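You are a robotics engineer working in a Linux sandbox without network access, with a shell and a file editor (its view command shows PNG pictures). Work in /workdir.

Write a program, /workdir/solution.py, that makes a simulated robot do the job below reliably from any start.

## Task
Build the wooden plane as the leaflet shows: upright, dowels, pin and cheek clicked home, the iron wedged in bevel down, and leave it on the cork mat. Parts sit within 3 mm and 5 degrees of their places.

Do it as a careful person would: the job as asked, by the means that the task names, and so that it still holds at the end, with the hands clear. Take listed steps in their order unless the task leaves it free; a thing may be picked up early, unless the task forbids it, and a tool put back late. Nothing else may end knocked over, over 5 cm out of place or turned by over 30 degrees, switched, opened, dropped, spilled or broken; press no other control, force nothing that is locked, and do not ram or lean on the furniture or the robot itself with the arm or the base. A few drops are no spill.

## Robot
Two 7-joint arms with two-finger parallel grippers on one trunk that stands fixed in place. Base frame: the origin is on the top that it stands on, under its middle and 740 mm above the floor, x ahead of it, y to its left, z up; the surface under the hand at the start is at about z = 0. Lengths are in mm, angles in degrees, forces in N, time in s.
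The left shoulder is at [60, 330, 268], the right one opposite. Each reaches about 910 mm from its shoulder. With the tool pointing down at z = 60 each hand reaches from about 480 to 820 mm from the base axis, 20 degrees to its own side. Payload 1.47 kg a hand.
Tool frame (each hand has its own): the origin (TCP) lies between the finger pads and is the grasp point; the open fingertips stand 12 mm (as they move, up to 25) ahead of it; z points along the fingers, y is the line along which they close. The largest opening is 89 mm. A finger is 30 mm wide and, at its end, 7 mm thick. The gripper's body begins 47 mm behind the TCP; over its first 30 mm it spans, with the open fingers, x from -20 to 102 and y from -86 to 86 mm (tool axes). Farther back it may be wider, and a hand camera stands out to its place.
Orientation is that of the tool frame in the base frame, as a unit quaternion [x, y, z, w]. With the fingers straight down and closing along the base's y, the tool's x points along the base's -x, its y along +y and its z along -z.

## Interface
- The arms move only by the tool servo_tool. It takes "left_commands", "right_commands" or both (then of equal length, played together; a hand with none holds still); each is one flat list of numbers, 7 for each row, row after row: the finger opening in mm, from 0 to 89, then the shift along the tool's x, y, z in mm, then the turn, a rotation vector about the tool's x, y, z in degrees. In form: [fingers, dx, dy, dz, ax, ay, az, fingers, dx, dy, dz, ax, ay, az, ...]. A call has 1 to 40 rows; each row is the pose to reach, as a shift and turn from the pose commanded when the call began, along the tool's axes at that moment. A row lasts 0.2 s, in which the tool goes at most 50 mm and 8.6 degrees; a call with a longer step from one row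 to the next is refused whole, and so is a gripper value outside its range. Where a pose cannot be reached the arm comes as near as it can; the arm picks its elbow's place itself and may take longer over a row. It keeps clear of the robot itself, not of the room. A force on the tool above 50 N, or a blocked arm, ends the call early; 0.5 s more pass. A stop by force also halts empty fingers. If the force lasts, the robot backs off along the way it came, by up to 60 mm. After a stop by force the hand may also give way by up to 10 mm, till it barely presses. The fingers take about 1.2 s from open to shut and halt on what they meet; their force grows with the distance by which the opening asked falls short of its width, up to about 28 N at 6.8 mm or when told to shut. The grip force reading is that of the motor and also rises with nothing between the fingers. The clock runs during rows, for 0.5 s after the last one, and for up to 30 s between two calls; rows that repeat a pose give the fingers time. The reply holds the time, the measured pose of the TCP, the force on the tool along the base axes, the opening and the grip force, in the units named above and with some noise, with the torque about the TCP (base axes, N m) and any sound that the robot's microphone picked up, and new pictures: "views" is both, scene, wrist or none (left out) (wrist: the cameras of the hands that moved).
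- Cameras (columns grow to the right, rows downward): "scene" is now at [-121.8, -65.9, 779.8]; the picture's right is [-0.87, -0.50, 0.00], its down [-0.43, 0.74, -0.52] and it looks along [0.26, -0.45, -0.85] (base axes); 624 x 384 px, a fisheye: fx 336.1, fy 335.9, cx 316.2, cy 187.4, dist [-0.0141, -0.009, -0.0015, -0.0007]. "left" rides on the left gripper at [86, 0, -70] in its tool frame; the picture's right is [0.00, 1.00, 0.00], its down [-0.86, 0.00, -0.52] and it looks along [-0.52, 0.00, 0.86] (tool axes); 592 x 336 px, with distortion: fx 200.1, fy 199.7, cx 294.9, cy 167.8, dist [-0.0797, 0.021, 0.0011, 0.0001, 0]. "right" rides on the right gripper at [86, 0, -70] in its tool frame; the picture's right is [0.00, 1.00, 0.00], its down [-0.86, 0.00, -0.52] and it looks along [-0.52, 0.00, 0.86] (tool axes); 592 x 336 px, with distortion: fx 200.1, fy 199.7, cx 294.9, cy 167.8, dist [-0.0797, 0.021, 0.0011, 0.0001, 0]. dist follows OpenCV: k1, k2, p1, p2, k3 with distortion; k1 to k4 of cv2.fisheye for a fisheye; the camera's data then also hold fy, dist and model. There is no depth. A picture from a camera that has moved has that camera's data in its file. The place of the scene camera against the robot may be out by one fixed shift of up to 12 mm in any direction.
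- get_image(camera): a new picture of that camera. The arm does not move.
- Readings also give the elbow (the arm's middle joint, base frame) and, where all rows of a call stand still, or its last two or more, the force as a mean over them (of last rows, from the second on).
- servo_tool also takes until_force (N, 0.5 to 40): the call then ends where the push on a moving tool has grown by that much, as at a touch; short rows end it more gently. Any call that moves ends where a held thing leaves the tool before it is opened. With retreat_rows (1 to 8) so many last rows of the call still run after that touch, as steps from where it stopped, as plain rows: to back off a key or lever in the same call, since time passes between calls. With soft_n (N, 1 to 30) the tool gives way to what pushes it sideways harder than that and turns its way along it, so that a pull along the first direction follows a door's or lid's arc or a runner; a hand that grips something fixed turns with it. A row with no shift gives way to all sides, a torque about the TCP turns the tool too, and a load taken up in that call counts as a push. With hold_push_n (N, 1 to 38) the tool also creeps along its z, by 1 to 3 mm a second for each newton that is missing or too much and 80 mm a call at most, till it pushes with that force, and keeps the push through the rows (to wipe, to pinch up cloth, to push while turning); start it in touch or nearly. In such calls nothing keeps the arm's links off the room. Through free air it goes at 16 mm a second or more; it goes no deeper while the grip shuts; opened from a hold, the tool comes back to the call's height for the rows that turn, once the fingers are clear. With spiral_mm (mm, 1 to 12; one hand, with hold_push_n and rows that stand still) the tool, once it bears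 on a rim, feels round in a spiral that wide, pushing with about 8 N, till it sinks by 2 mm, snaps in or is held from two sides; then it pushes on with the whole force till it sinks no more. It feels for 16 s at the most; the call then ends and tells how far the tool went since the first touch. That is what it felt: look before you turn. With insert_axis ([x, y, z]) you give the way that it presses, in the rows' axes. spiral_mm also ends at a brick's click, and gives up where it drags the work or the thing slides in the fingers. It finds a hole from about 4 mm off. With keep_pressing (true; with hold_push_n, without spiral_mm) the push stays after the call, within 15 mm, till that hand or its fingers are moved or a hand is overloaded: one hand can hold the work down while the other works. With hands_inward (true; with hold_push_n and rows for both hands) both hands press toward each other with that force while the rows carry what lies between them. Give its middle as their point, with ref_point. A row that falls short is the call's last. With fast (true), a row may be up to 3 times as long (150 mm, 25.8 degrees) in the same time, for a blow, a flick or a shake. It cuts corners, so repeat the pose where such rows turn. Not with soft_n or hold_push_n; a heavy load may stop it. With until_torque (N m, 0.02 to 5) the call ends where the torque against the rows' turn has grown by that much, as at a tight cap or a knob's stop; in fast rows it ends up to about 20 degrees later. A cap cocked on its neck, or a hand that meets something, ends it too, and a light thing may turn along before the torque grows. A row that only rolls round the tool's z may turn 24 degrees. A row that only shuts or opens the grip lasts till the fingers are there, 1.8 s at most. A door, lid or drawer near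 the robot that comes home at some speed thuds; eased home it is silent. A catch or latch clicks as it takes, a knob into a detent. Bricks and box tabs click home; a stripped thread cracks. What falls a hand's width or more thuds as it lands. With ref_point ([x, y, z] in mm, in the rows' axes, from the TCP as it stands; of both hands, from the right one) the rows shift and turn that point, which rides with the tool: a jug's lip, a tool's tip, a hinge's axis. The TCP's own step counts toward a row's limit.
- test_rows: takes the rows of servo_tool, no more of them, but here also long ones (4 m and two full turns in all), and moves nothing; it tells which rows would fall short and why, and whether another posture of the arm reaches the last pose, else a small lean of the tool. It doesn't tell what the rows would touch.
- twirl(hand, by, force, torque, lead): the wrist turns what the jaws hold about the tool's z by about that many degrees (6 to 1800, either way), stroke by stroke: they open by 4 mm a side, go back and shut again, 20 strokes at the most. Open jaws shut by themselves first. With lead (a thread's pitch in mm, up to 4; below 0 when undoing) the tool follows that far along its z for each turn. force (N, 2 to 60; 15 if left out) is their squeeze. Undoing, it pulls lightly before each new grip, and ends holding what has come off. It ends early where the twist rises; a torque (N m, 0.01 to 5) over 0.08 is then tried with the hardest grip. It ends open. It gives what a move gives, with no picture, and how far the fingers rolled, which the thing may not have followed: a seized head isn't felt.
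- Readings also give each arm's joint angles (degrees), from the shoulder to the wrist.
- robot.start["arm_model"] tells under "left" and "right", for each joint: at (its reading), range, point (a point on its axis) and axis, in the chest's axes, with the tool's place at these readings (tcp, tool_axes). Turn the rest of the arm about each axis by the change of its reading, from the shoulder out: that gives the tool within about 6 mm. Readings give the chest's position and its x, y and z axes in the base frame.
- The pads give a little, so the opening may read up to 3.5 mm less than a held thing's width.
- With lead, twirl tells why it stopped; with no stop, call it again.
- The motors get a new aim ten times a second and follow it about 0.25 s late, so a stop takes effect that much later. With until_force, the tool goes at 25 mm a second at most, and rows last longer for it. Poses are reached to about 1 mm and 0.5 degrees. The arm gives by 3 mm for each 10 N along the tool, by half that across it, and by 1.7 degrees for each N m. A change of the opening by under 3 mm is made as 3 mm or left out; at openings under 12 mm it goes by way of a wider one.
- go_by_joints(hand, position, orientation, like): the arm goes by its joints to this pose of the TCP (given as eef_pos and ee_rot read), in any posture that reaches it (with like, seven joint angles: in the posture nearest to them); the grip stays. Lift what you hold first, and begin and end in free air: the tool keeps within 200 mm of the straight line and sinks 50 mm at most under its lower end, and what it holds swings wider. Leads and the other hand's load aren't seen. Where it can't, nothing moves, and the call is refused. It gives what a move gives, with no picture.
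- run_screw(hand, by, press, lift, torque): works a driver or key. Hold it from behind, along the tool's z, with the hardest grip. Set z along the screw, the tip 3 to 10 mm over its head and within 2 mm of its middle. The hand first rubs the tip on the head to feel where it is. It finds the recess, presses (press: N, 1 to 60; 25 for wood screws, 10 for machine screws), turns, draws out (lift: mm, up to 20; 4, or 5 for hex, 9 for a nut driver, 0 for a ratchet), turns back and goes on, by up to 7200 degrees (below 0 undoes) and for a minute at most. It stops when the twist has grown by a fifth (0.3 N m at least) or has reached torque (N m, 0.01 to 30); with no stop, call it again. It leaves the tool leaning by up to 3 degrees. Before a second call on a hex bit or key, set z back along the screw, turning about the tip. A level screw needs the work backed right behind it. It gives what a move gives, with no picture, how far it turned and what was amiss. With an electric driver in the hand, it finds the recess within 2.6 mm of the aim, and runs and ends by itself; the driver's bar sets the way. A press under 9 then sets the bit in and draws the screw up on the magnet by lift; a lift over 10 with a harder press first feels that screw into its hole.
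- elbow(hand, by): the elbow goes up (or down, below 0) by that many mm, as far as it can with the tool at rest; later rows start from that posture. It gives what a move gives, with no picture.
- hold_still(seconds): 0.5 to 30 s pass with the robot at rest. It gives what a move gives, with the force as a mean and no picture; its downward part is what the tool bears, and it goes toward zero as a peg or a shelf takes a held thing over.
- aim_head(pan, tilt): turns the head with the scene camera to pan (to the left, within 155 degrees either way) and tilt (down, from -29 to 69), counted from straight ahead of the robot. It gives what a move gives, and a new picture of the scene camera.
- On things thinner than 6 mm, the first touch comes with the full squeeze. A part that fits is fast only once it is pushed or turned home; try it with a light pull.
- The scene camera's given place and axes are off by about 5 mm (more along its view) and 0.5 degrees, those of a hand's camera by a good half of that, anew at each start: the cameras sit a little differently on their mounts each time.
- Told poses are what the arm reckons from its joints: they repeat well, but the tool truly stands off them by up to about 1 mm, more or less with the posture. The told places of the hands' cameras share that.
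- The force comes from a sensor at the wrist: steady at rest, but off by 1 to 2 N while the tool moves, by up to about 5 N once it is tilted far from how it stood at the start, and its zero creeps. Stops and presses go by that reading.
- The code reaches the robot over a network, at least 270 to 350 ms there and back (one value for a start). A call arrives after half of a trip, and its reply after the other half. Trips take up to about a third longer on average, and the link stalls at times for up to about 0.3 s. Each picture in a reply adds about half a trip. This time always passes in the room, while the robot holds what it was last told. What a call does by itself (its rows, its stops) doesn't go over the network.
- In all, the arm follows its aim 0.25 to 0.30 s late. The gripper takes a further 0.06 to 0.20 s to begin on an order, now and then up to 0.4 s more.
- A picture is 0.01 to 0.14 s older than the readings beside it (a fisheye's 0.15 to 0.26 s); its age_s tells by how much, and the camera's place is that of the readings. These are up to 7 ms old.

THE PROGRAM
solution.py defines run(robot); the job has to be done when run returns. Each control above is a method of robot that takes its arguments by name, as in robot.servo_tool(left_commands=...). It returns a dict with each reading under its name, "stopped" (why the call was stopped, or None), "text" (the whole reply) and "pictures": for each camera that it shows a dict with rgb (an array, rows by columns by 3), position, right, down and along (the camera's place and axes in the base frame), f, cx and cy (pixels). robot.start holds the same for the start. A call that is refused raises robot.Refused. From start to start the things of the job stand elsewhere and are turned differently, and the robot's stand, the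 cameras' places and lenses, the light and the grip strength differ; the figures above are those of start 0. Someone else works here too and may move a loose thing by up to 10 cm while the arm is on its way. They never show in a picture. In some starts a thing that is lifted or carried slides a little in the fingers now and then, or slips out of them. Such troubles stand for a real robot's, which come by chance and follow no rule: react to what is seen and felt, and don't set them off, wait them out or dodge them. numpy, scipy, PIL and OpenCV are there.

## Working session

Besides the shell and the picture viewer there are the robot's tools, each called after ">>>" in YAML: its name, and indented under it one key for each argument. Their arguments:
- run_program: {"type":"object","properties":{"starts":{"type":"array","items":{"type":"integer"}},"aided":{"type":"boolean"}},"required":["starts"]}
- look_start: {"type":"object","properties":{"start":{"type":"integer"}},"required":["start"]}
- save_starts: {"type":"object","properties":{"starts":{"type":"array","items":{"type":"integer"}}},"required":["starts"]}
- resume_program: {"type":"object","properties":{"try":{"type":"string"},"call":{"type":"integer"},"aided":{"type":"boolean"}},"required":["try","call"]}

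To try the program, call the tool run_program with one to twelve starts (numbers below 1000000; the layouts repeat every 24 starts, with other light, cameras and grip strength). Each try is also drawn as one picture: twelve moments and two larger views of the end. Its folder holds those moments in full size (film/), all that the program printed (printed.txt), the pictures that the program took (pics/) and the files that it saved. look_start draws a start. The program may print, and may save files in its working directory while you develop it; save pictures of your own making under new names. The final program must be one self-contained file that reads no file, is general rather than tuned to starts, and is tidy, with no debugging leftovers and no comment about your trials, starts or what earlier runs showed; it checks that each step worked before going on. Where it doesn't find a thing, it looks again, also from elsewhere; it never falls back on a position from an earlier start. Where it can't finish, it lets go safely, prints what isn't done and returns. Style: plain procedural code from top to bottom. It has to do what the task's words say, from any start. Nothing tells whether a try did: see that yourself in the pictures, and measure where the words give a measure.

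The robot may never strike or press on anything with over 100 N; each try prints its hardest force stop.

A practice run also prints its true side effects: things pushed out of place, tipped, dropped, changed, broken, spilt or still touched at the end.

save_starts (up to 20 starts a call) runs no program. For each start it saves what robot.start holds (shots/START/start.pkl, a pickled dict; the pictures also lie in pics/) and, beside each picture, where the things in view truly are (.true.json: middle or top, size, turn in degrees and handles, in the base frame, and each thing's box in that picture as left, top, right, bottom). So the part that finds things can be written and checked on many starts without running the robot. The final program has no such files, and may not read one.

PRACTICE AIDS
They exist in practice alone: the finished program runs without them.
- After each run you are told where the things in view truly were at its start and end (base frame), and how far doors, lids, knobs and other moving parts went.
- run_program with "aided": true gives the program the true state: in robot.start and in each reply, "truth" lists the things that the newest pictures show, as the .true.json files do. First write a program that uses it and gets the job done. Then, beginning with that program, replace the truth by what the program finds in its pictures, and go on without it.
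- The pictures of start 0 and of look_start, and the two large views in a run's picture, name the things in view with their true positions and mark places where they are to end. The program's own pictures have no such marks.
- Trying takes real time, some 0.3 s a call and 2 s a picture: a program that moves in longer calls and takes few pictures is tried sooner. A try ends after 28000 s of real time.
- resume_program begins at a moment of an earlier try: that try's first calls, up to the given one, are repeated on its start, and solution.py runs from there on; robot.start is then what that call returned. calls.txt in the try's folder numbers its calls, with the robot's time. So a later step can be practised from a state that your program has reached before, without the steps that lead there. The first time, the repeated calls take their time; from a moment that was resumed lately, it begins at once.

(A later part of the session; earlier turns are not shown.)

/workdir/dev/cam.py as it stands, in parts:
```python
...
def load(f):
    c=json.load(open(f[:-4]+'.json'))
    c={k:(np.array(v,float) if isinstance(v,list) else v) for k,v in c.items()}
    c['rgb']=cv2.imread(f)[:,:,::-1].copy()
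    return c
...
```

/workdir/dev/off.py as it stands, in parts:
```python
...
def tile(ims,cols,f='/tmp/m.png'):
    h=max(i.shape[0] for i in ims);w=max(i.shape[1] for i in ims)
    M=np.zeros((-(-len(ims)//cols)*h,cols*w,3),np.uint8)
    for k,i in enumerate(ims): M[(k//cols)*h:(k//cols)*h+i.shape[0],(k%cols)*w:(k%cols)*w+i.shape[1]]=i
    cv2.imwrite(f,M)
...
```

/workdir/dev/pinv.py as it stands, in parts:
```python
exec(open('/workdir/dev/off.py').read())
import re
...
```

```bash
cd /workdir && cat src/90_run.py; cat runs/076_start262/printed.txt; ls runs/076_start262 runs/076_start262/film; cat runs/076_start254/printed.txt
```

```text
def carry_out(title, action, *arguments):
    """Tries a step till it has worked, and tells whether it has."""
    state["tried"] = []
    for state["tries"] in range(8):
        try:
            if state["tries"]:
                clear_hand()
            action(*arguments)
            return True
        except (Setback, ValueError, state["robot"].Refused) as trouble:
            print(f"Could not {title}: {trouble}.")
    return False


def withdraw():
    """Lays down what is still held and takes the hand away from the work."""
    clear_hand()
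    set_fingers(89)
    travel(polar(0, 210, 220, 0, -10))


def note_start(robot):
    state.clear()
    state.update({"robot": robot, "model": robot.start["arm_model"]["right"], "opening": 89.0, "heard": "",
                  "chest": np.array(robot.start["chest position"], float), "mount": np.zeros(6), "at": {},
                  "sites": {}, "held": None, "clear height": 72.0, "in block": set(range(5)),
                  "built": [wood_solid("cherry")]})
    state["let go"] = measured(take_in(robot.start))


def run(robot):
    note_start(robot)
    left_to_do = list(STEPS)
    while left_to_do and carry_out(*left_to_do[0]):
        left_to_do.pop(0)
    carry_out("take the hand away", withdraw)
    print("Not done: " + "; ".join(step[0] for step in left_to_do) + "." if left_to_do else "The plane is built.")
Could not click in the first dowel: the part slipped out of the fingers.
Could not click in the first dowel: the fingers met something on their way down.
Could not click in the first dowel: the fingers met something on their way down.
Could not click in the first dowel: the fingers met something on their way down.
Could not click in the first dowel: the part slipped out of the fingers.
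Could not click in the first dowel: the hand was kept from a pose.
Could not click in the first dowel: the part slipped out of the fingers.
Could not fit the heel block: the part slipped out of the fingers.
Could not roll the body upright: the body did not roll onto its sole.
The plane is built.
runs/076_start262:
calls.txt
film
film.png
pics
printed.txt
solution.py

runs/076_start262/film:
00_0s.png
01_50s.png
02_115s.png
03_174s.png
04_258s.png
05_363s.png
06_584s.png
07_804s.png
08_994s.png
09_1165s.png
10_1432s.png
11_1611s.png
Could not wedge the iron in: it does not stay in its place.
Could not wedge the iron in: it does not stay in its place.
Could not wedge the iron in: it does not stay in its place.
The plane is built.
```

```bash
cd /workdir && ls runs/076_start254/pics | tail -90 | tr '\n' ' '; echo; tail -60 runs/076_start254/calls.txt | cut -c1-260; cat dev/off.py
```

```text
321_right.json 321_right.png 326_right.json 326_right.png 341_right.json 341_right.png 345_right.json 345_right.png 350_right.json 350_right.png 370_right.json 370_right.png 374_right.json 374_right.png 379_right.json 379_right.png 396_right.json 396_right.png 397_right.json 397_right.png 406_right.json 406_right.png 407_right.json 407_right.png 415_right.json 415_right.png 416_right.json 416_right.png 425_right.json 425_right.png 426_right.json 426_right.png 434_right.json 434_right.png 435_right.json 435_right.png 442_right.json 442_right.png 447_right.json 447_right.png 448_right.json 448_right.png 456_right.json 456_right.png 457_right.json 457_right.png 465_right.json 465_right.png 466_right.json 466_right.png 475_right.json 475_right.png 476_right.json 476_right.png 484_right.json 484_right.png 485_right.json 485_right.png 493_right.json 493_right.png 497_right.json 497_right.png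 498_right.json 498_right.png 506_right.json 506_right.png 507_right.json 507_right.png 516_right.json 516_right.png 517_right.json 517_right.png 525_right.json 525_right.png 526_right.json 526_right.png 534_right.json 534_right.png 535_right.json 535_right.png 543_right.json 543_right.png 547_right.json 547_right.png 548_right.json 548_right.png 556_right.json 556_right.png 557_right.json 557_right.png 
451 933.1 s servo_tool
452 936.8 s servo_tool
453 938.3 s servo_tool
454 940.2 s servo_tool
455 942.5 s servo_tool
456 942.8 s get_image
457 943.4 s get_image
458 944.9 s servo_tool
459 950.0 s servo_tool
460 952.1 s servo_tool
461 956.0 s servo_tool
462 957.5 s servo_tool
463 959.3 s servo_tool
464 961.6 s servo_tool
465 962.0 s get_image
466 962.6 s get_image
467 964.0 s servo_tool
468 969.1 s servo_tool
469 971.2 s servo_tool
470 975.1 s servo_tool
471 976.6 s servo_tool
472 978.5 s servo_tool
473 980.8 s servo_tool
474 981.1 s get_image
475 981.7 s get_image
476 983.2 s servo_tool
477 988.3 s servo_tool
478 990.4 s servo_tool
479 994.3 s servo_tool
480 995.8 s servo_tool
481 997.6 s servo_tool
482 999.9 s servo_tool
483 1000.3 s get_image
484 1000.9 s get_image
485 1002.6 s servo_tool
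486 1004.5 s servo_tool
487 1006.0 s servo_tool
488 1006.3 s test_rows
489 1015.3 s servo_tool
490 1015.6 s test_rows
491 1016.0 s get_image
492 1017.2 s test_rows
493 1026.2 s servo_tool
494 1026.5 s test_rows
495 1026.9 s get_image
496 1027.6 s get_image
497 1029.0 s servo_tool
498 1034.1 s servo_tool
499 1036.2 s servo_tool
500 1040.1 s servo_tool
501 1041.6 s servo_tool
502 1043.5 s servo_tool
503 1045.7 s servo_tool
504 1046.1 s get_image
505 1046.7 s get_image
506 1048.4 s servo_tool
507 1050.3 s servo_tool
508 1051.8 s servo_tool
509 1053.7 s servo_tool
510 1059.8 s servo_tool
import glob,pickle,sys,numpy as np,cv2
for f in sorted(glob.glob('/workdir/src/[0-8]*.py')): exec(compile(open(f).read(),f,'exec'))
np.set_printoptions(precision=2,suppress=True,linewidth=170)
state['model']=pickle.load(open('/workdir/shots/0/start.pkl','rb'))['arm_model']['right']; state['chest']=np.array([0,0,268.]); state['mount']=np.zeros(6)
def loadp(run,n,mount=True):
    p=pickle.load(open(f'{run}/p{n:03d}.pkl','rb')); p['rgb']=p['rgb'].astype(np.float32)
    if mount:
        state['mount']=p['mount'][:6]
        if p.get('blue') is not None: state['blue']=p['blue']
    if mount and 'held' in p: state.update(sites={},held=p['held'],built=p['built'],at=dict(p['known']),**{'in block':p['in block']})
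    return develop(p)
def truth(start):
    import json
    T={}
    for c in ('scene','right','left'):
        for t in json.load(open(f'/workdir/shots/{start%24}/pics/000_{c}.true.json'))['things']: T[t['name']]=t
    return T
def bgr(p,gain=1.3,s=1):
    im=np.clip(p['rgb'][...,::-1]*gain,0,255).astype(np.uint8).copy()
    return cv2.resize(im,None,fx=s,fy=s,interpolation=cv2.INTER_CUBIC) if s!=1 else im
def dots(im,uv,s=1,c=(0,255,0),r=1):
    for u,v in np.reshape(uv,(-1,2)):
        if abs(u)<2000 and abs(v)<2000: cv2.circle(im,(int(round(((u+.5)*s-.5)*16)),int(round(((v+.5)*s-.5)*16))),int(r*16),c,-1,cv2.LINE_AA,4)
def tile(ims,cols,f='/tmp/m.png'):
    h=max(i.shape[0] for i in ims);w=max(i.shape[1] for i in ims)
    M=np.zeros((-(-len(ims)//cols)*h,cols*w,3),np.uint8)
    for k,i in enumerate(ims): M[(k//cols)*h:(k//cols)*h+i.shape[0],(k%cols)*w:(k%cols)*w+i.shape[1]]=i
    cv2.imwrite(f,M)
def hand_points(width):
    h=width/2
    pts=[(x,s*y,z) for s in(-1,1) for x,y,z in ((18,h+8,22),(-18,h+8,22),(20,h+42,-47),(-20,h+42,-47),(20,h+42,-77),(-20,h+42,-77),(102,25,-47),(105,25,-100),(38,55,-50),(-38,55,-50),(38,55,-130),(-38,55,-130))]
    pts+=[(46*np.cos(a),46*np.sin(a),z) for a in np.radians(np.arange(0,360,30)) for z in(-150,-220,-295)]
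    return np.array(pts)
def leaf_clear(t,P):
    L=inverse(flat(t['centre'][0],t['centre'][1],0,t['yaw'])); q=apply(L,P)
    face=(np.abs(q[:,1])-96.5+0.364*q[:,2])*0.94; end=np.abs(q[:,0])-210
    return np.min(np.where((face>0)&(end>0),np.hypot(face,end),np.maximum(face,end)))
def tp(t,c=(0,0)): return flat(t['centre'][0],t['centre'][1],0,t['yaw'])@shift(-c[0],-c[1],0)
def log(*a): print(*a)
state.update(at={},held=None,opening=89,**{'clear height':72,'in block':set()})
def loadf(run,n,width=89):
    import json
    j=json.load(open(f'{run}/pics/{n:03d}_right.json')); rgb=cv2.imread(f'{run}/pics/{n:03d}_right.png')[...,::-1].astype(np.float32)
    told=shift(*j['position']); told[:3,:3]=np.array([j['right'],j['down'],j['along']]).T
    c=shift(*CAMERA); c[:3,:3]=np.array([[0,1,0],[-0.857,0,-0.515],[-0.515,0,0.857]]).T
    return develop({'rgb':np.ascontiguousarray(rgb),'told':told,'tool':told@inverse(c),'lens':np.array([j['f'],j['fy'],j['cx'],j['cy']]),'dist':np.array(j['dist'],float),'width':width})
def calibf(run,ns):
    S=[]
    for n in ns:
        p=loadf(run,n); f=find_wood(p,'cherry',np.array([165,-330.]),220,MAT_TOP,2.5)
        if f: ch=f[0]; S+=[(p,h,project(p,q)) for h,q in f[1]]
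    print(fit_mount(S,ch),state['mount'])
```

View /workdir/runs/076_start262/film.png

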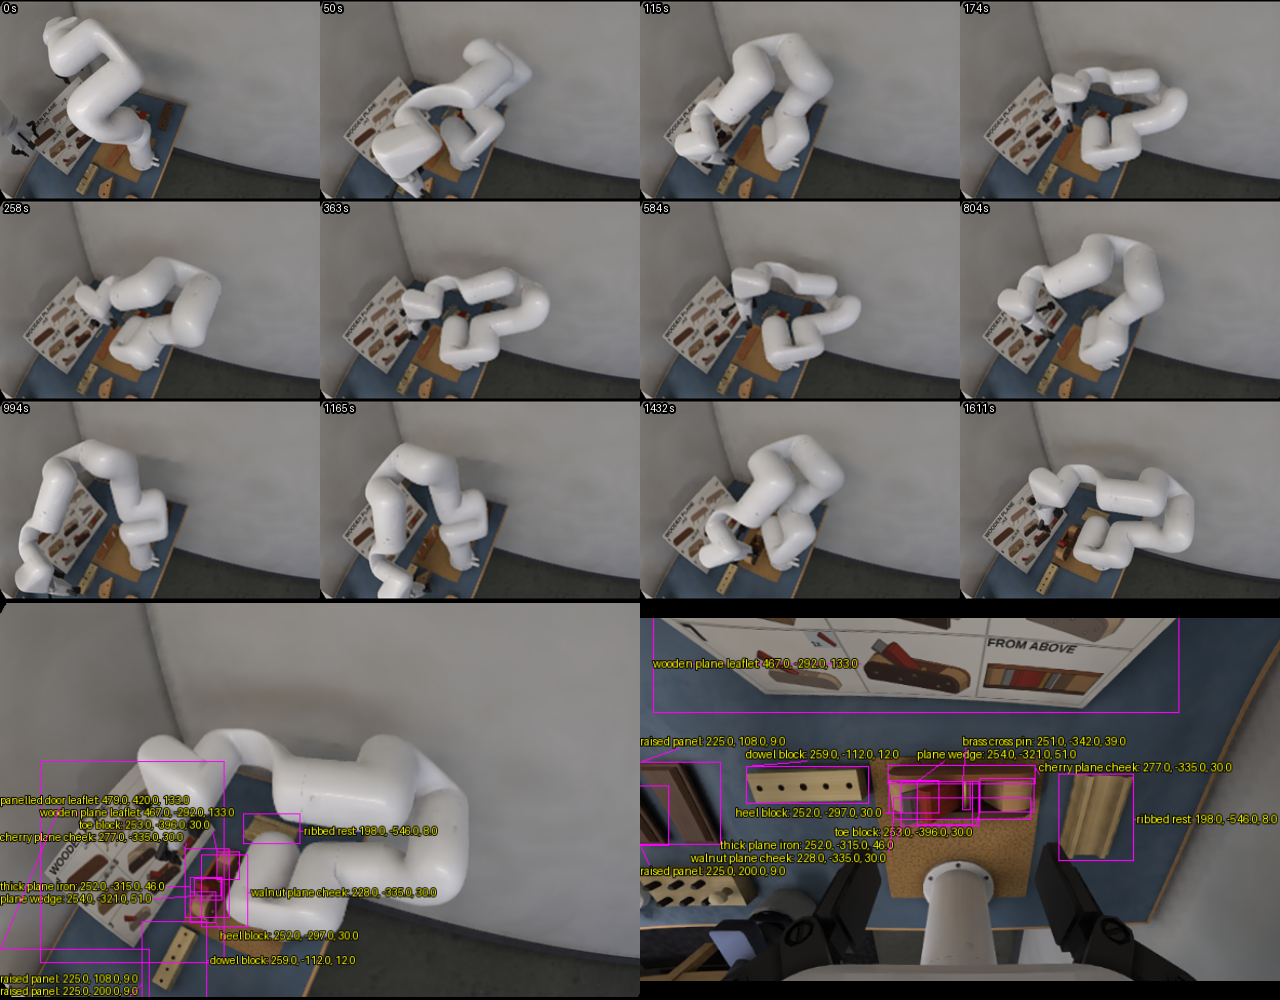

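```bash
cd /workdir && cat > /tmp/a.py <<'E'
exec(open('/workdir/dev/off.py').read())
run='runs/076_start254'
ns=[397,407,416,426,435,448,457,466,476,485,498,507,517,526,535,548,557]
ims=[]
for n in ns:
    im=cv2.imread(f'{run}/pics/{n:03d}_right.png')
    im=cv2.resize(im[90:250,215:375],None,fx=2,fy=2,interpolation=cv2.INTER_CUBIC)
    cv2.putText(im,str(n),(3,14),0,0.5,(0,255,0),1)
    ims.append(im)
tile(ims,5)
import json
for n in ns:
    j=json.load(open(f'{run}/pics/{n:03d}_right.json')); print(n,np.round(j['position'],1),np.round(j['along'],3))
E
python /tmp/a.py; cat runs/076_start262/calls.txt | awk '{print $1,$2,$4}' | sed -n 60,330p | tr '\n' ';' | cut -c1-6000
```

```text
397 [ 248.8 -314.1  263.1] [ 0.    0.24 -0.97]
407 [ 248.4 -319.9  257.4] [ 0.    0.24 -0.97]
416 [ 249.  -320.8  257.5] [ 0.    0.24 -0.97]
426 [ 249.1 -321.9  257.4] [-0.    0.24 -0.97]
435 [ 249.7 -321.9  256.8] [-0.    0.24 -0.97]
448 [ 249.8 -300.5  277. ] [ 0.    0.24 -0.97]
457 [ 249.3 -322.2  257.9] [ 0.    0.24 -0.97]
466 [ 249.9 -323.2  258.3] [ 0.    0.24 -0.97]
476 [ 249.3 -324.4  257.7] [-0.    0.24 -0.97]
485 [ 248.9 -324.   257.4] [ 0.    0.24 -0.97]
498 [ 249.7 -303.   277.4] [ 0.    0.24 -0.97]
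507 [ 249.7 -325.1  258.8] [ 0.01  0.25 -0.97]
517 [ 249.4 -325.7  258.4] [ 0.    0.24 -0.97]
526 [ 248.8 -325.2  259.2] [ 0.01  0.24 -0.97]
535 [ 247.6 -326.6  258.7] [ 0.01  0.25 -0.97]
548 [ 250.2 -305.4  277.1] [ 0.    0.24 -0.97]
557 [ 249.9 -327.9  258.9] [ 0.01  0.25 -0.97]
60 146.0 get_image;61 146.9 get_image;62 147.4 test_rows;63 153.6 servo_tool;64 153.9 test_rows;65 154.4 get_image;66 162.6 servo_tool;67 162.9 get_image;68 168.3 servo_tool;69 168.7 get_image;70 174.0 servo_tool;71 174.4 get_image;72 177.8 test_rows;73 180.8 servo_tool;74 181.1 test_rows;75 182.4 servo_tool;76 185.1 servo_tool;77 186.6 servo_tool;78 188.5 servo_tool;79 191.0 servo_tool;80 191.4 test_rows;81 195.3 servo_tool;82 195.6 test_rows;83 196.0 get_image;84 204.6 servo_tool;85 205.0 get_image;86 210.4 servo_tool;87 210.7 get_image;88 216.1 servo_tool;89 216.4 get_image;90 219.7 test_rows;91 222.7 servo_tool;92 223.0 test_rows;93 224.4 servo_tool;94 227.9 servo_tool;95 229.4 servo_tool;96 231.3 servo_tool;97 234.0 servo_tool;98 234.3 test_rows;99 240.6 servo_tool;100 240.9 test_rows;101 241.3 get_image;102 242.2 get_image;103 242.8 test_rows;104 249.0 servo_tool;105 249.3 test_rows;106 249.7 get_image;107 258.4 servo_tool;108 258.7 get_image;109 264.1 servo_tool;110 264.4 get_image;111 269.8 servo_tool;112 270.1 get_image;113 273.0 test_rows;114 279.2 servo_tool;115 279.5 test_rows;116 280.9 servo_tool;117 284.9 servo_tool;118 286.4 servo_tool;119 288.3 servo_tool;120 290.8 servo_tool;121 291.1 test_rows;122 297.3 servo_tool;123 297.6 test_rows;124 298.0 get_image;125 306.1 servo_tool;126 306.4 get_image;127 311.7 servo_tool;128 312.1 get_image;129 317.4 servo_tool;130 317.8 get_image;131 320.4 test_rows;132 326.6 servo_tool;133 326.9 test_rows;134 328.4 servo_tool;135 333.5 servo_tool;136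 335.6 servo_tool;137 338.5 servo_tool;138 339.6 test_rows;139 341.7 servo_tool;140 342.1 test_rows;141 344.4 servo_tool;142 347.6 servo_tool;143 349.1 servo_tool;144 351.0 servo_tool;145 353.4 servo_tool;146 354.7 servo_tool;147 357.3 servo_tool;148 357.7 get_image;149 363.1 servo_tool;150 363.4 get_image;151 368.8 servo_tool;152 369.2 get_image;153 372.9 test_rows;154 379.1 servo_tool;155 379.5 test_rows;156 380.8 servo_tool;157 385.9 servo_tool;158 388.0 servo_tool;159 391.0 servo_tool;160 394.4 test_rows;161 400.6 servo_tool;162 400.9 test_rows;163 403.2 servo_tool;164 405.3 servo_tool;165 406.8 servo_tool;166 408.8 servo_tool;167 411.2 servo_tool;168 412.5 servo_tool;169 416.3 servo_tool;170 416.7 get_image;171 422.1 servo_tool;172 422.4 get_image;173 427.8 servo_tool;174 428.1 get_image;175 433.2 test_rows;176 442.3 servo_tool;177 445.2 servo_tool;178 445.5 test_rows;179 447.4 servo_tool;180 452.5 servo_tool;181 454.6 servo_tool;182 457.3 servo_tool;183 457.8 test_rows;184 466.1 servo_tool;185 467.6 servo_tool;186 469.5 servo_tool;187 471.0 servo_tool;188 471.5 test_rows;189 477.7 servo_tool;190 478.0 test_rows;191 478.4 get_image;192 479.3 get_image;193 479.8 test_rows;194 486.0 servo_tool;195 486.4 test_rows;196 486.8 get_image;197 495.2 servo_tool;198 495.6 get_image;199 500.9 servo_tool;200 501.2 get_image;201 506.6 servo_tool;202 507.0 get_image;203 510.6 test_rows;204 519.5 servo_tool;205 522.5 servo_tool;206 522.9 test_rows;207 524.6 servo_tool;208 525.0 test_rows;209 525.3 test_rows;210 528.3 servo_tool;211 528.7 test_rows;212 530.3 servo_tool;213 535.3 servo_tool;214 537.4 servo_tool;215 540.3 servo_tool;216 544.0 test_rows;217 550.2 servo_tool;218 550.7 test_rows;219 553.0 servo_tool;220 554.3 servo_tool;221 556.2 servo_tool;222 557.5 servo_tool;223 563.7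 servo_tool;224 565.1 servo_tool;225 568.7 servo_tool;226 570.2 servo_tool;227 572.1 servo_tool;228 574.8 servo_tool;229 575.1 test_rows;230 584.1 servo_tool;231 587.0 servo_tool;232 587.4 test_rows;233 587.8 get_image;234 596.5 servo_tool;235 596.9 get_image;236 601.3 servo_tool;237 601.6 get_image;238 606.0 servo_tool;239 606.4 get_image;240 609.9 test_rows;241 614.1 servo_tool;242 615.4 servo_tool;243 617.0 servo_tool;244 618.3 servo_tool;245 618.7 test_rows;246 622.4 servo_tool;247 622.8 test_rows;248 624.0 servo_tool;249 629.2 servo_tool;250 631.2 servo_tool;251 634.1 servo_tool;252 635.9 test_rows;253 641.0 servo_tool;254 641.4 test_rows;255 643.7 servo_tool;256 647.0 servo_tool;257 648.5 servo_tool;258 650.4 servo_tool;259 652.9 servo_tool;260 654.2 servo_tool;261 660.4 servo_tool;262 660.8 get_image;263 666.1 servo_tool;264 666.5 get_image;265 671.8 servo_tool;266 672.2 get_image;267 675.2 test_rows;268 679.0 servo_tool;269 679.3 test_rows;270 680.6 servo_tool;271 685.7 servo_tool;272 687.8 servo_tool;273 690.7 servo_tool;274 692.8 test_rows;275 701.2 servo_tool;276 701.5 test_rows;277 703.8 servo_tool;278 705.6 servo_tool;279 707.1 servo_tool;280 708.9 servo_tool;281 711.4 servo_tool;282 712.7 servo_tool;283 716.5 servo_tool;284 716.9 get_image;285 722.2 servo_tool;286 722.5 get_image;287 727.9 servo_tool;288 728.3 get_image;289 732.3 test_rows;290 738.5 servo_tool;291 738.8 test_rows;292 740.7 servo_tool;293 745.7 servo_tool;294 747.8 servo_tool;295 750.7 servo_tool;296 751.0 test_rows;297 752.8 servo_tool;298 754.2 servo_tool;299 756.1 servo_tool;300 757.6 servo_tool;301 758.0 test_rows;302 761.0 servo_tool;303 761.3 test_rows;304 761.7 get_image;305 762.4 get_image;306 763.0 test_rows;307 769.2 servo_tool;308 769.6 test_rows;309 769.9 get_image;310 778.0 servo_tool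;311 778.4 get_image;312 783.8 servo_tool;313 784.1 get_image;314 789.5 servo_tool;315 789.9 get_image;316 795.3 test_rows;317 804.3 servo_tool;318 807.1 servo_tool;319 807.5 test_rows;320 809.3 servo_tool;321 814.5 servo_tool;322 816.5 servo_tool;323 819.2 servo_tool;324 819.6 test_rows;325 828.5 servo_tool;326 831.5 servo_tool;327 831.9 test_rows;328 832.2 get_image;329 834.6 servo_tool;330 837.9 servo_tool;
```

View /tmp/m.png

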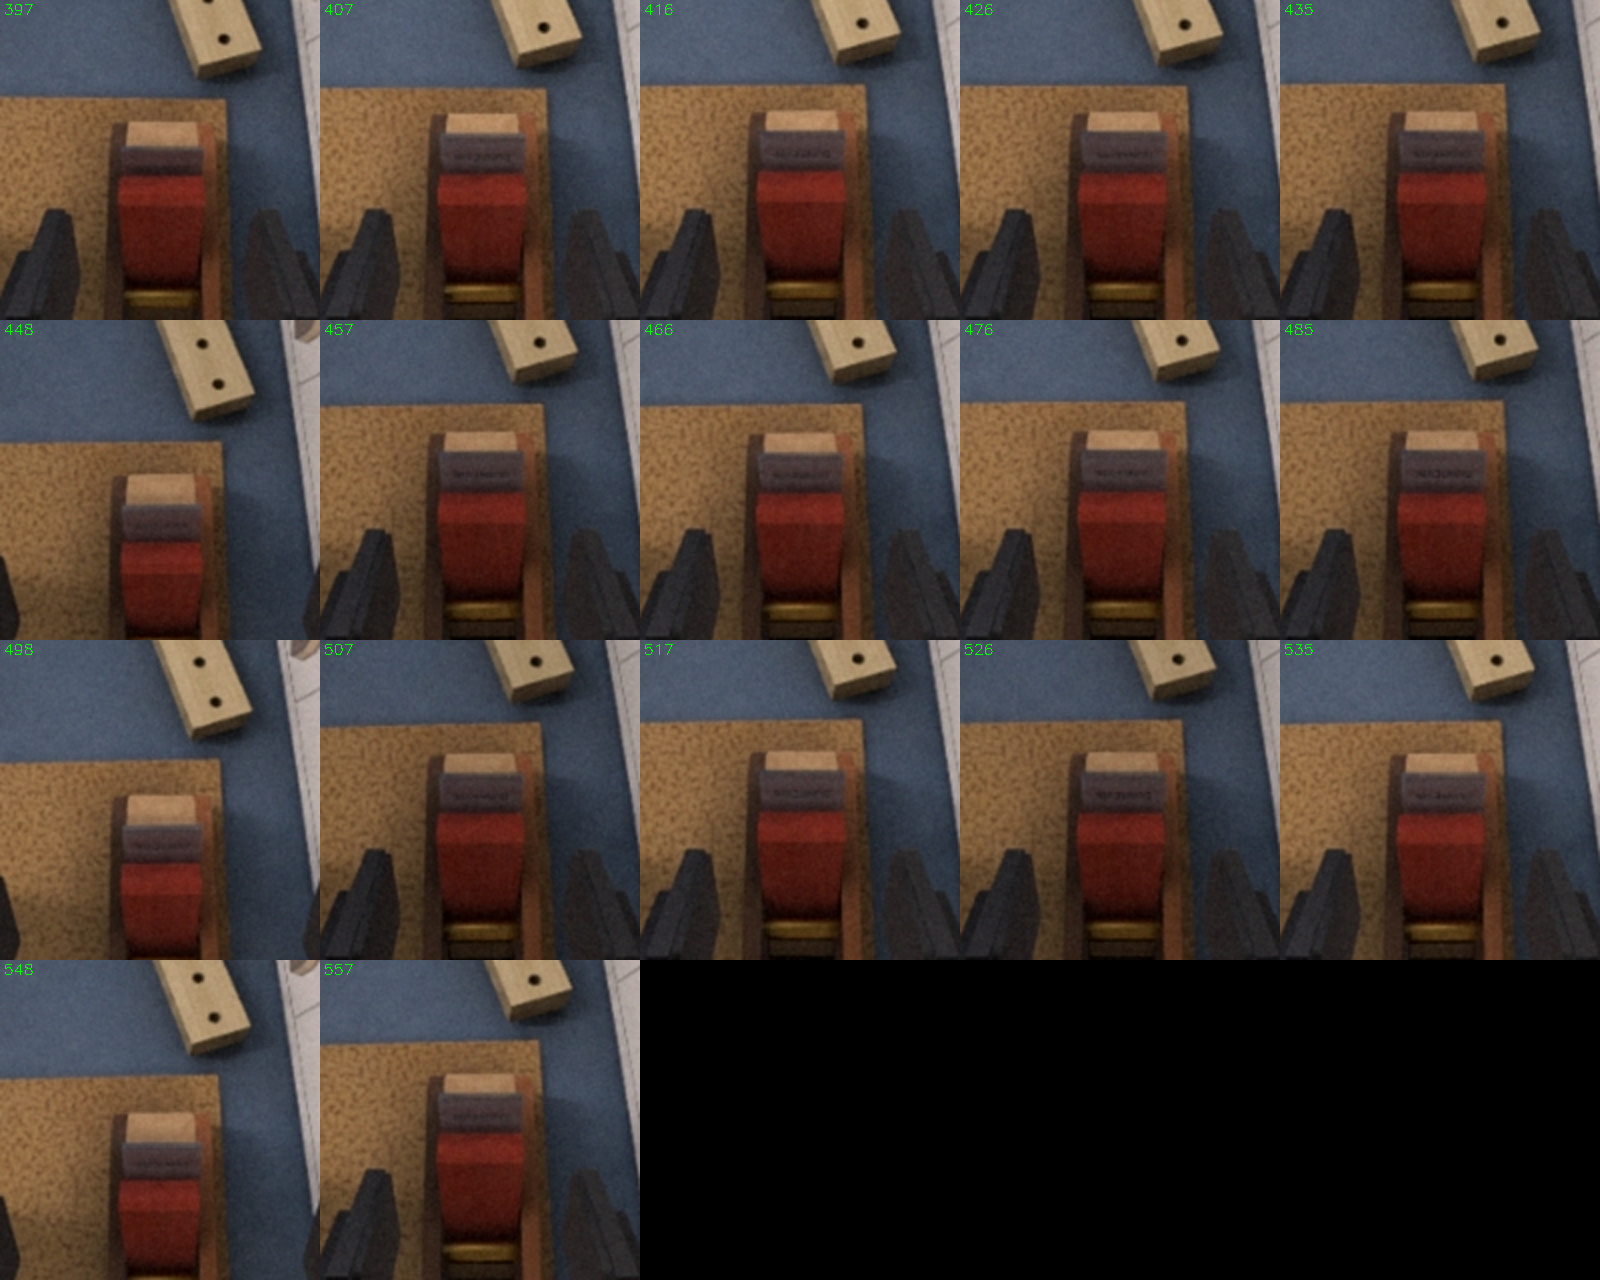

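```bash
cd /workdir && cat > /tmp/a.py <<'E'
exec(open('/workdir/dev/off.py').read())
run='runs/076_start262'
import os
ns=sorted(int(f[:3]) for f in os.listdir(run+'/pics') if f.endswith('right.png'))
print(ns)
ims=[]
for n in [67,85,108,126,150,171,198,235,237,239,264,311]:
    im=cv2.imread(f'{run}/pics/{n:03d}_right.png')
    cv2.putText(im,str(n),(3,14),0,0.5,(0,255,0),1)
    ims.append(im)
tile(ims,3)
E
python /tmp/a.py; cat src/57_loose.py
```

```text
[0, 6, 8, 11, 13, 16, 18, 21, 24, 26, 29, 31, 38, 56, 61, 77, 78, 83, 86, 88, 91, 105, 107, 110, 112, 126, 127, 131, 134, 136, 138, 152, 155, 157, 159, 179, 182, 184, 204, 206, 208, 227, 228, 233, 235, 237, 239, 274, 276, 278, 280, 306, 308, 310, 329, 332, 334, 351, 352, 356, 358, 360, 362, 376, 380, 393, 401, 405, 424, 434, 438, 463, 471, 475, 487, 496, 500, 513, 517, 522, 535, 537, 539, 541, 546, 550, 555, 570, 575, 580, 587, 602, 607, 611, 616, 631, 635, 639, 646, 653, 658, 663, 677, 681, 688, 694, 708, 712, 717, 735, 739, 745, 761, 762, 771, 772]


# ---------------------------------------------------------------- a larger part that has left the fingers

def patch_maps(picture, name):
    """Where large patches have the thing's tint, and how far each pixel lies from their rims (4 where unseen)."""
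    disc, clear = cv2.getStructuringElement(cv2.MORPH_ELLIPSE, (5, 5)), (picture["clear"] > 0.9).astype(np.uint8)
    patch = (cv2.medianBlur(likeness(picture, name), 5) > 0.75).astype(np.uint8)
    patch = cv2.morphologyEx(cv2.morphologyEx(patch, cv2.MORPH_OPEN, disc), cv2.MORPH_CLOSE, disc, iterations=2)
    rim = (cv2.dilate(patch, np.ones((3, 3), np.uint8)) - patch) * clear
    distance = np.minimum(cv2.distanceTransform(1 - rim, cv2.DIST_L2, 3), 10)
    return np.where(clear, patch, 0.6).astype(np.float32), np.where(clear, distance, 4).astype(np.float32)


def outline_misfit(pictures, maps, corners):
    """For each set of a convex solid's corners, how many pixels its outline lies off the patches on average."""
    misfit = np.maximum(-corners[..., 2].min(1) - 1, 0)
    for picture, (patch, distance) in zip(pictures, maps):
        pixels = project(picture, corners)
        hull = np.take_along_axis(pixels, (pixels @ ring(1, 24).T).argmax(1)[..., None], 1)
        sides = np.roll(hull, -1, 1) - hull
        lengths = np.linalg.norm(sides, axis=-1)
        off = np.mean([sample(distance - 4, hull + sides * along) + 4 for along in (0.1, 0.37, 0.63, 0.9)], 0)
        bare = 0.4 - sample(patch - 0.6, 0.7 * hull + 0.3 * pixels.mean(1, keepdims=True))
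        misfit += ((off * lengths).sum(1) / (lengths.sum(1) + 1e-6) + 6 * bare.mean(1)) / len(pictures)
    return misfit


def tumbled_pose(pictures, name, near):
    """The pose of a part that may lie any way round, from pictures of several sides round a point, or None."""
    if len(pictures) < 2:
        return None
    corners, chance = shape_of(name)[0][0][1], np.random.default_rng(0)
    for other, solid in placed_solids(name):
        if TINTS.get(other) == TINTS.get(name) and other in WOOD:
            pictures = [masked(picture, solid) for picture in pictures]
    maps, middle = [patch_maps(picture, name) for picture in pictures], corners.mean(0)
    space = np.vstack([plane_grid(shift(near[0], near[1], z), 200, 200, 4) for z in np.arange(2, 100, 5)])
    votes = np.array([sample(patch, project(picture, space)) for picture, (patch, _) in zip(pictures, maps)])
    points = space[(votes.min(0) > 0.5) & (votes.max(0) > 0.9)]
    points = points[room_at(points) > 5]
    if len(points) == 0:
        return None

    def judged(places, turns):
        misfit = outline_misfit(pictures, maps, places[:, None] + (corners - middle) @ turns.inv().as_matrix())
        return misfit + 10 * (turns.as_matrix()[:, 2, 2] < 0) * (name not in ("heel", "toe"))

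    places, turns = chance.choice(points, 20000), Rotation.random(20000, chance)
    best = np.argsort(judged(places, turns))[:200]
    for size in np.geomspace(1, 0.03, 40):
        parents, steps = np.repeat(best, 10), size * np.tile(np.linspace(0, 1, 10), len(best))[:, None]
        places = places[parents] + 12 * steps * chance.normal(size=(len(parents), 3))
        turns = Rotation.from_rotvec(0.4 * steps * chance.normal(size=(len(parents), 3))) * turns[parents]
        misfits = judged(places, turns)
        best = misfits.reshape(-1, 10).argmin(1) + 10 * np.arange(len(best))
    starts = []
    for k in best[np.argsort(misfits[best])]:
        start = shift(*places[k]) @ turn(*turns[k].as_rotvec(degrees=True))
        if len(starts) < 10 and all(max(apart(start, other)) > 15 for other in starts):
            starts.append(start)
    solids = [(name, corners)]
    pose, fitting = best_fit(fit_outline(pictures, solids, start @ shift(*-middle), True) for start in starts)
    log("      tumbled", name, apply(pose, middle), "yaw %d tilt %d share %.2f" % (yaw_of(pose), np.degrees(np.arccos(min(pose[2, 2], 1))), fitting), truth_of(name, pose))
    if name == "iron":
        pose = max((pose, pose @ turn(z=180)), key=lambda way: sum(stamp_darkness(view, way) for view in pictures))
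    if pose[2, 2] > 0.95:
        feet = (0, MAT_TOP, MAT_TOP + WOOD[name]["seat"] if name in WOOD else REST_TOP)
        levels = [flat(*apply(pose, middle)[:2], foot, yaw_of(pose)) @ shift(*-middle[:2], 0) for foot in feet]
        level = best_fit(fit_outline(pictures, solids, start) for start in levels)
        log("      level", level[0][:3, 3], "%.2f" % level[1])
        pose, fitting = level if level[1] > fitting - 0.06 else (pose, fitting)
    return pose if fitting > 0.55 and room_at(apply(pose, [middle]))[0] > 8 else None[ WARN:0@0.416] global loadsave.cpp:275 findDecoder imread_('runs/076_start262/pics/067_right.png'): can't open/read file: check file path/integrity
[ WARN:0@0.416] global loadsave.cpp:275 findDecoder imread_('runs/076_start262/pics/085_right.png'): can't open/read file: check file path/integrity
[ WARN:0@0.416] global loadsave.cpp:275 findDecoder imread_('runs/076_start262/pics/108_right.png'): can't open/read file: check file path/integrity
[ WARN:0@0.423] global loadsave.cpp:275 findDecoder imread_('runs/076_start262/pics/150_right.png'): can't open/read file: check file path/integrity
[ WARN:0@0.423] global loadsave.cpp:275 findDecoder imread_('runs/076_start262/pics/171_right.png'): can't open/read file: check file path/integrity
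[ WARN:0@0.423] global loadsave.cpp:275 findDecoder imread_('runs/076_start262/pics/198_right.png'): can't open/read file: check file path/integrity
[ WARN:0@0.444] global loadsave.cpp:275 findDecoder imread_('runs/076_start262/pics/264_right.png'): can't open/read file: check file path/integrity
[ WARN:0@0.444] global loadsave.cpp:275 findDecoder imread_('runs/076_start262/pics/311_right.png'): can't open/read file: check file path/integrity
Traceback (most recent call last):
  File "/tmp/a.py", line 11, in <module>
    tile(ims,3)
    ~~~~^^^^^^^
  File "<string>", line 25, in tile
  File "<string>", line 25, in <genexpr>
AttributeError: 'NoneType' object has no attribute 'shape'
```

View /tmp/m.png

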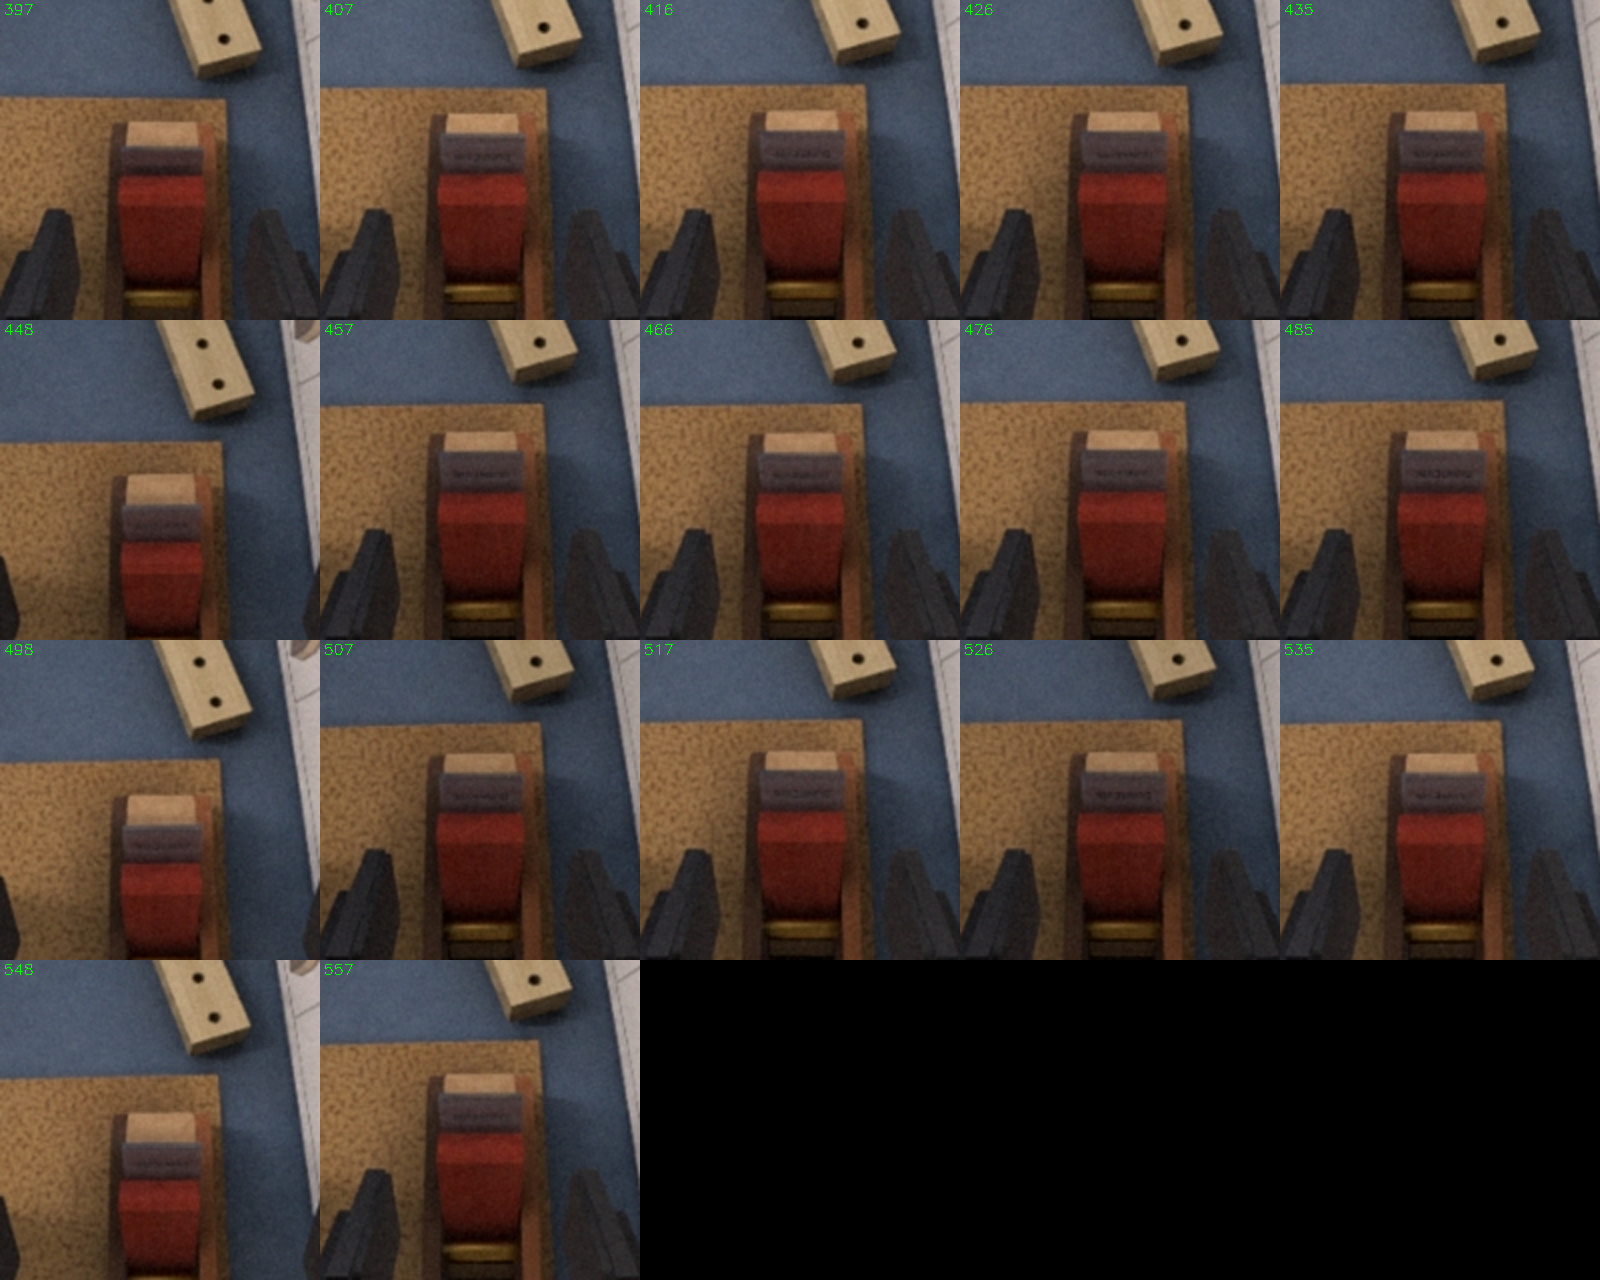

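```bash
cd /workdir && cat > /tmp/a.py <<'E'
exec(open('/workdir/dev/off.py').read())
run='runs/076_start262'
ims=[]
for n in [86,107,134,155,179,204,235,274,276,306,329,358]:
    im=cv2.imread(f'{run}/pics/{n:03d}_right.png')
    cv2.putText(im,str(n),(3,14),0,0.5,(0,255,0),1)
    ims.append(im)
tile(ims,3,'/tmp/m2.png')
E
python /tmp/a.py; cat src/55_rod.py
```

```text
# ---------------------------------------------------------------- a rod that has left the fingers

def rod_solid(number):
    name, radius = ("pin", 5) if number == 4 else ("dowel", 4)
    return name, prism(ring(radius, 16), 0, ROD)


def placed_solids(apart_from=None):
    """The solids, in the base frame, of the body, the block with its rods, the rest and the parts that wait."""
    body, block = "upright" if "upright" in state["at"] else "body", state["at"]["block"]
    things = [(state["at"][body], shape_of(body)[0]), (block, shape_of("block")[0])]
    things += [(block @ shift(SLOTS[number], 0, 8), [rod_solid(number)]) for number in state["in block"]]
    others = {"heel", "toe", "walnut", *BLADES} - {apart_from, *dict(state["built"])}
    things += [(pose, shape_of(name)[0]) for name in sorted(others) for pose in places_of(name)[:1]]
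    sites = [state["sites"][name] for name in BLADES if name in state["sites"]]
    sites += [pose for name in BLADES if name not in state["sites"] for pose in places_of(name)[:1]]
    things += [(pose, [("rest", corners) for corners in HALF_REST]) for pose in sites if pose[2, 3] > REST_TOP - 1]
    return [(name, apply(pose, corners)) for pose, solids in things for name, corners in solids]


def depth_in(corners, points):
    """How deep each of the points lies in a convex solid; below 0 outside of it."""
    planes = ConvexHull(corners).equations
    return -(points @ planes[:, :3].T + planes[:, 3]).max(-1)


def streaks(picture, name):
    """For each pixel, how much it looks like part of a thin thing of the named tint."""
    narrow, wide = (cv2.morphologyEx(likeness(picture, name), cv2.MORPH_OPEN,
                                     cv2.getStructuringElement(cv2.MORPH_ELLIPSE, (size, size))) for size in (3, 19))
    return np.clip((narrow - wide) / (1 - 0.7 * wide), 0, 1)


def along_axis(middle, axis):
    """The pose of a rod with this middle and axis: its origin is at the lower end and its y is level."""
    axis = axis if axis[2] >= 0 else -axis
    return (flat(*middle, np.degrees(np.arctan2(axis[1], axis[0]))) @ turn(y=np.degrees(np.arccos(min(axis[2], 1.0))))
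            @ shift(0, 0, -ROD / 2))


def rod_in(pictures, number, near):
    """The pose of a loose rod that pictures from several sides show round a point, or None."""
    if len(pictures) < 2:
        return None
    name, solids = rod_solid(number)[0], placed_solids()
    for corners in [corners for other, corners in solids if other == name]:
        pictures = [masked(picture, corners) for picture in pictures]
    sharp = [streaks(picture, name) for picture in pictures]
    soft = [cv2.GaussianBlur(streak, (0, 0), 2.5) for streak in sharp]

    def seen(maps, points):
        """The maps' values at the points, and where they are in view."""
        pixels = [project(picture, points) for picture in pictures]
        return (np.array([sample(values, at) for values, at in zip(maps, pixels)]),
                np.array([sample(picture["clear"], at) > 0.9 for picture, at in zip(pictures, pixels)]))

    def agreed(points):
        values, clear = seen(sharp, points)
        return np.where(clear, values, 1).min(0) * (clear.sum(0) >= 2) * (points[..., 2] > 0)

    def score_of(middles, axis):
        """A standing rod's foot lies in shade, so less of it has to be seen."""
        along = middles[:, None] + np.linspace(-26, 26, 14)[:, None] * axis
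        return agreed(along).mean(1) * (1.35 if abs(axis[2]) > 0.99 else 1)

    space = np.vstack([plane_grid(shift(near[0], near[1], z), 140, 140, 2.5) for z in np.arange(4, 64, 4)])
    points = space[agreed(space) > 0.5]
    points = points[room_at(points) > np.where(points[:, 2] > 14, 10, 2)]
    points = points[np.all([depth_in(corners, points) < -2.5 for _, corners in solids], axis=0)]
    points = points[::len(points) // 1500 + 1]
    if len(points) == 0:
        return None
    axes = np.array([(turn(z=yaw) @ turn(y=tilt))[:3, 2] for tilt in range(0, 91, 10)
                     for yaw in np.linspace(0, 360, int(36 * np.sin(np.radians(tilt))) + 1, endpoint=False)])
    scores = np.array([score_of(points, axis) for axis in axes])
    axis, point = np.unravel_index(scores.argmax(), scores.shape)
    line, wider = np.r_[points[point], 20 * axes[axis]], np.arange(-37.0, 38.0)[:, None]
    weights = seen(soft, line[:3] + wider * axes[axis])[1] * np.sign(ROD / 2 - np.abs(wider.T))
    line = minimize(lambda line: -np.sum(seen(soft, line[:3] + wider * unit(line[3:]))[0] * weights), line,
                    method="Nelder-Mead", options={"initial_simplex": line + np.vstack([np.zeros(6), 2 * np.eye(6)])}).x
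    score = (scores.max() + score_of(line[None, :3], unit(line[3:]))[0]) / 2
    log("      rod", line[:3], unit(line[3:]), "%.2f" % score)
    return along_axis(line[:3], unit(line[3:])) if score > 0.72 else None


def views_round(point, height):
    """Pictures of a point of the table from up to three sides."""
    x, y = point[:2] - COLUMN
    bearing, radius = np.degrees(np.arctan2(y, x)), np.clip(np.hypot(x, y), 190, 420)
    views = [polar(bearing, radius, height, yaw, -10) for yaw in (-70, 0, 70)]
    return [look() for view in views if room_at(apply(view, hand_corners(89))).min() > 3 and travel(view)]


def seek(finder, which, middle, places, height):
    """Looks round each place in turn, then all over the table, till the finder gives a loose part's pose."""
    state["opening"] = 89
    for place in places + [polar(bearing, 260, 0) for bearing in (0, 35, -35, 70, -70, 100)]:
        pose = finder(views_round(place[:3, 3], height), which, place[:3, 3])
        if pose is not None:
            point = apply(pose, middle)
            far = np.linalg.norm((point - place[:3, 3])[:2]) > 80
            closer = finder(views_round(point, height), which, point) if far else None
            return pose if closer is None else closer
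    return None


def tops_of_things(apart_from=None):
    """Points all over the tops of the things among which a part may have fallen."""
    solids = [corners for _, corners in placed_solids(apart_from)] + [apply(state["at"]["mat"], MAT)]
    return np.vstack([inner_points(cv2.convexHull(corners[:, :2].astype(np.float32))[:, 0], corners[:, 2].max(), 0)
                      for corners in solids])


def free_of(tops, tools, opening, floor=25):
    """Those of the tool poses in which the hand meets neither these tops nor the table; its body stays above floor."""
    half, tip, corners = opening / 2, tip_ahead(opening), hand_corners(opening)
    body, finger = corners[corners[:, 2] < 0], [(half, tip), (half + 8, tip), (half, -47), (half + 25, -47)]
    hand = [body] + [[(x, side * y, z) for x in (-17, 17) for y, z in finger] for side in (-1, 1)]
    hand += [state["held"]["corners"]] if state["held"] else []
    return [tool for tool in tools if apply(tool, body)[:, 2].min() > floor and apply(tool, corners)[:, 2].min() > -3
            and all(depth_in(part, apply(inverse(raised(tool, 2.5)), tops)).max() < 0 for part in hand)]
```

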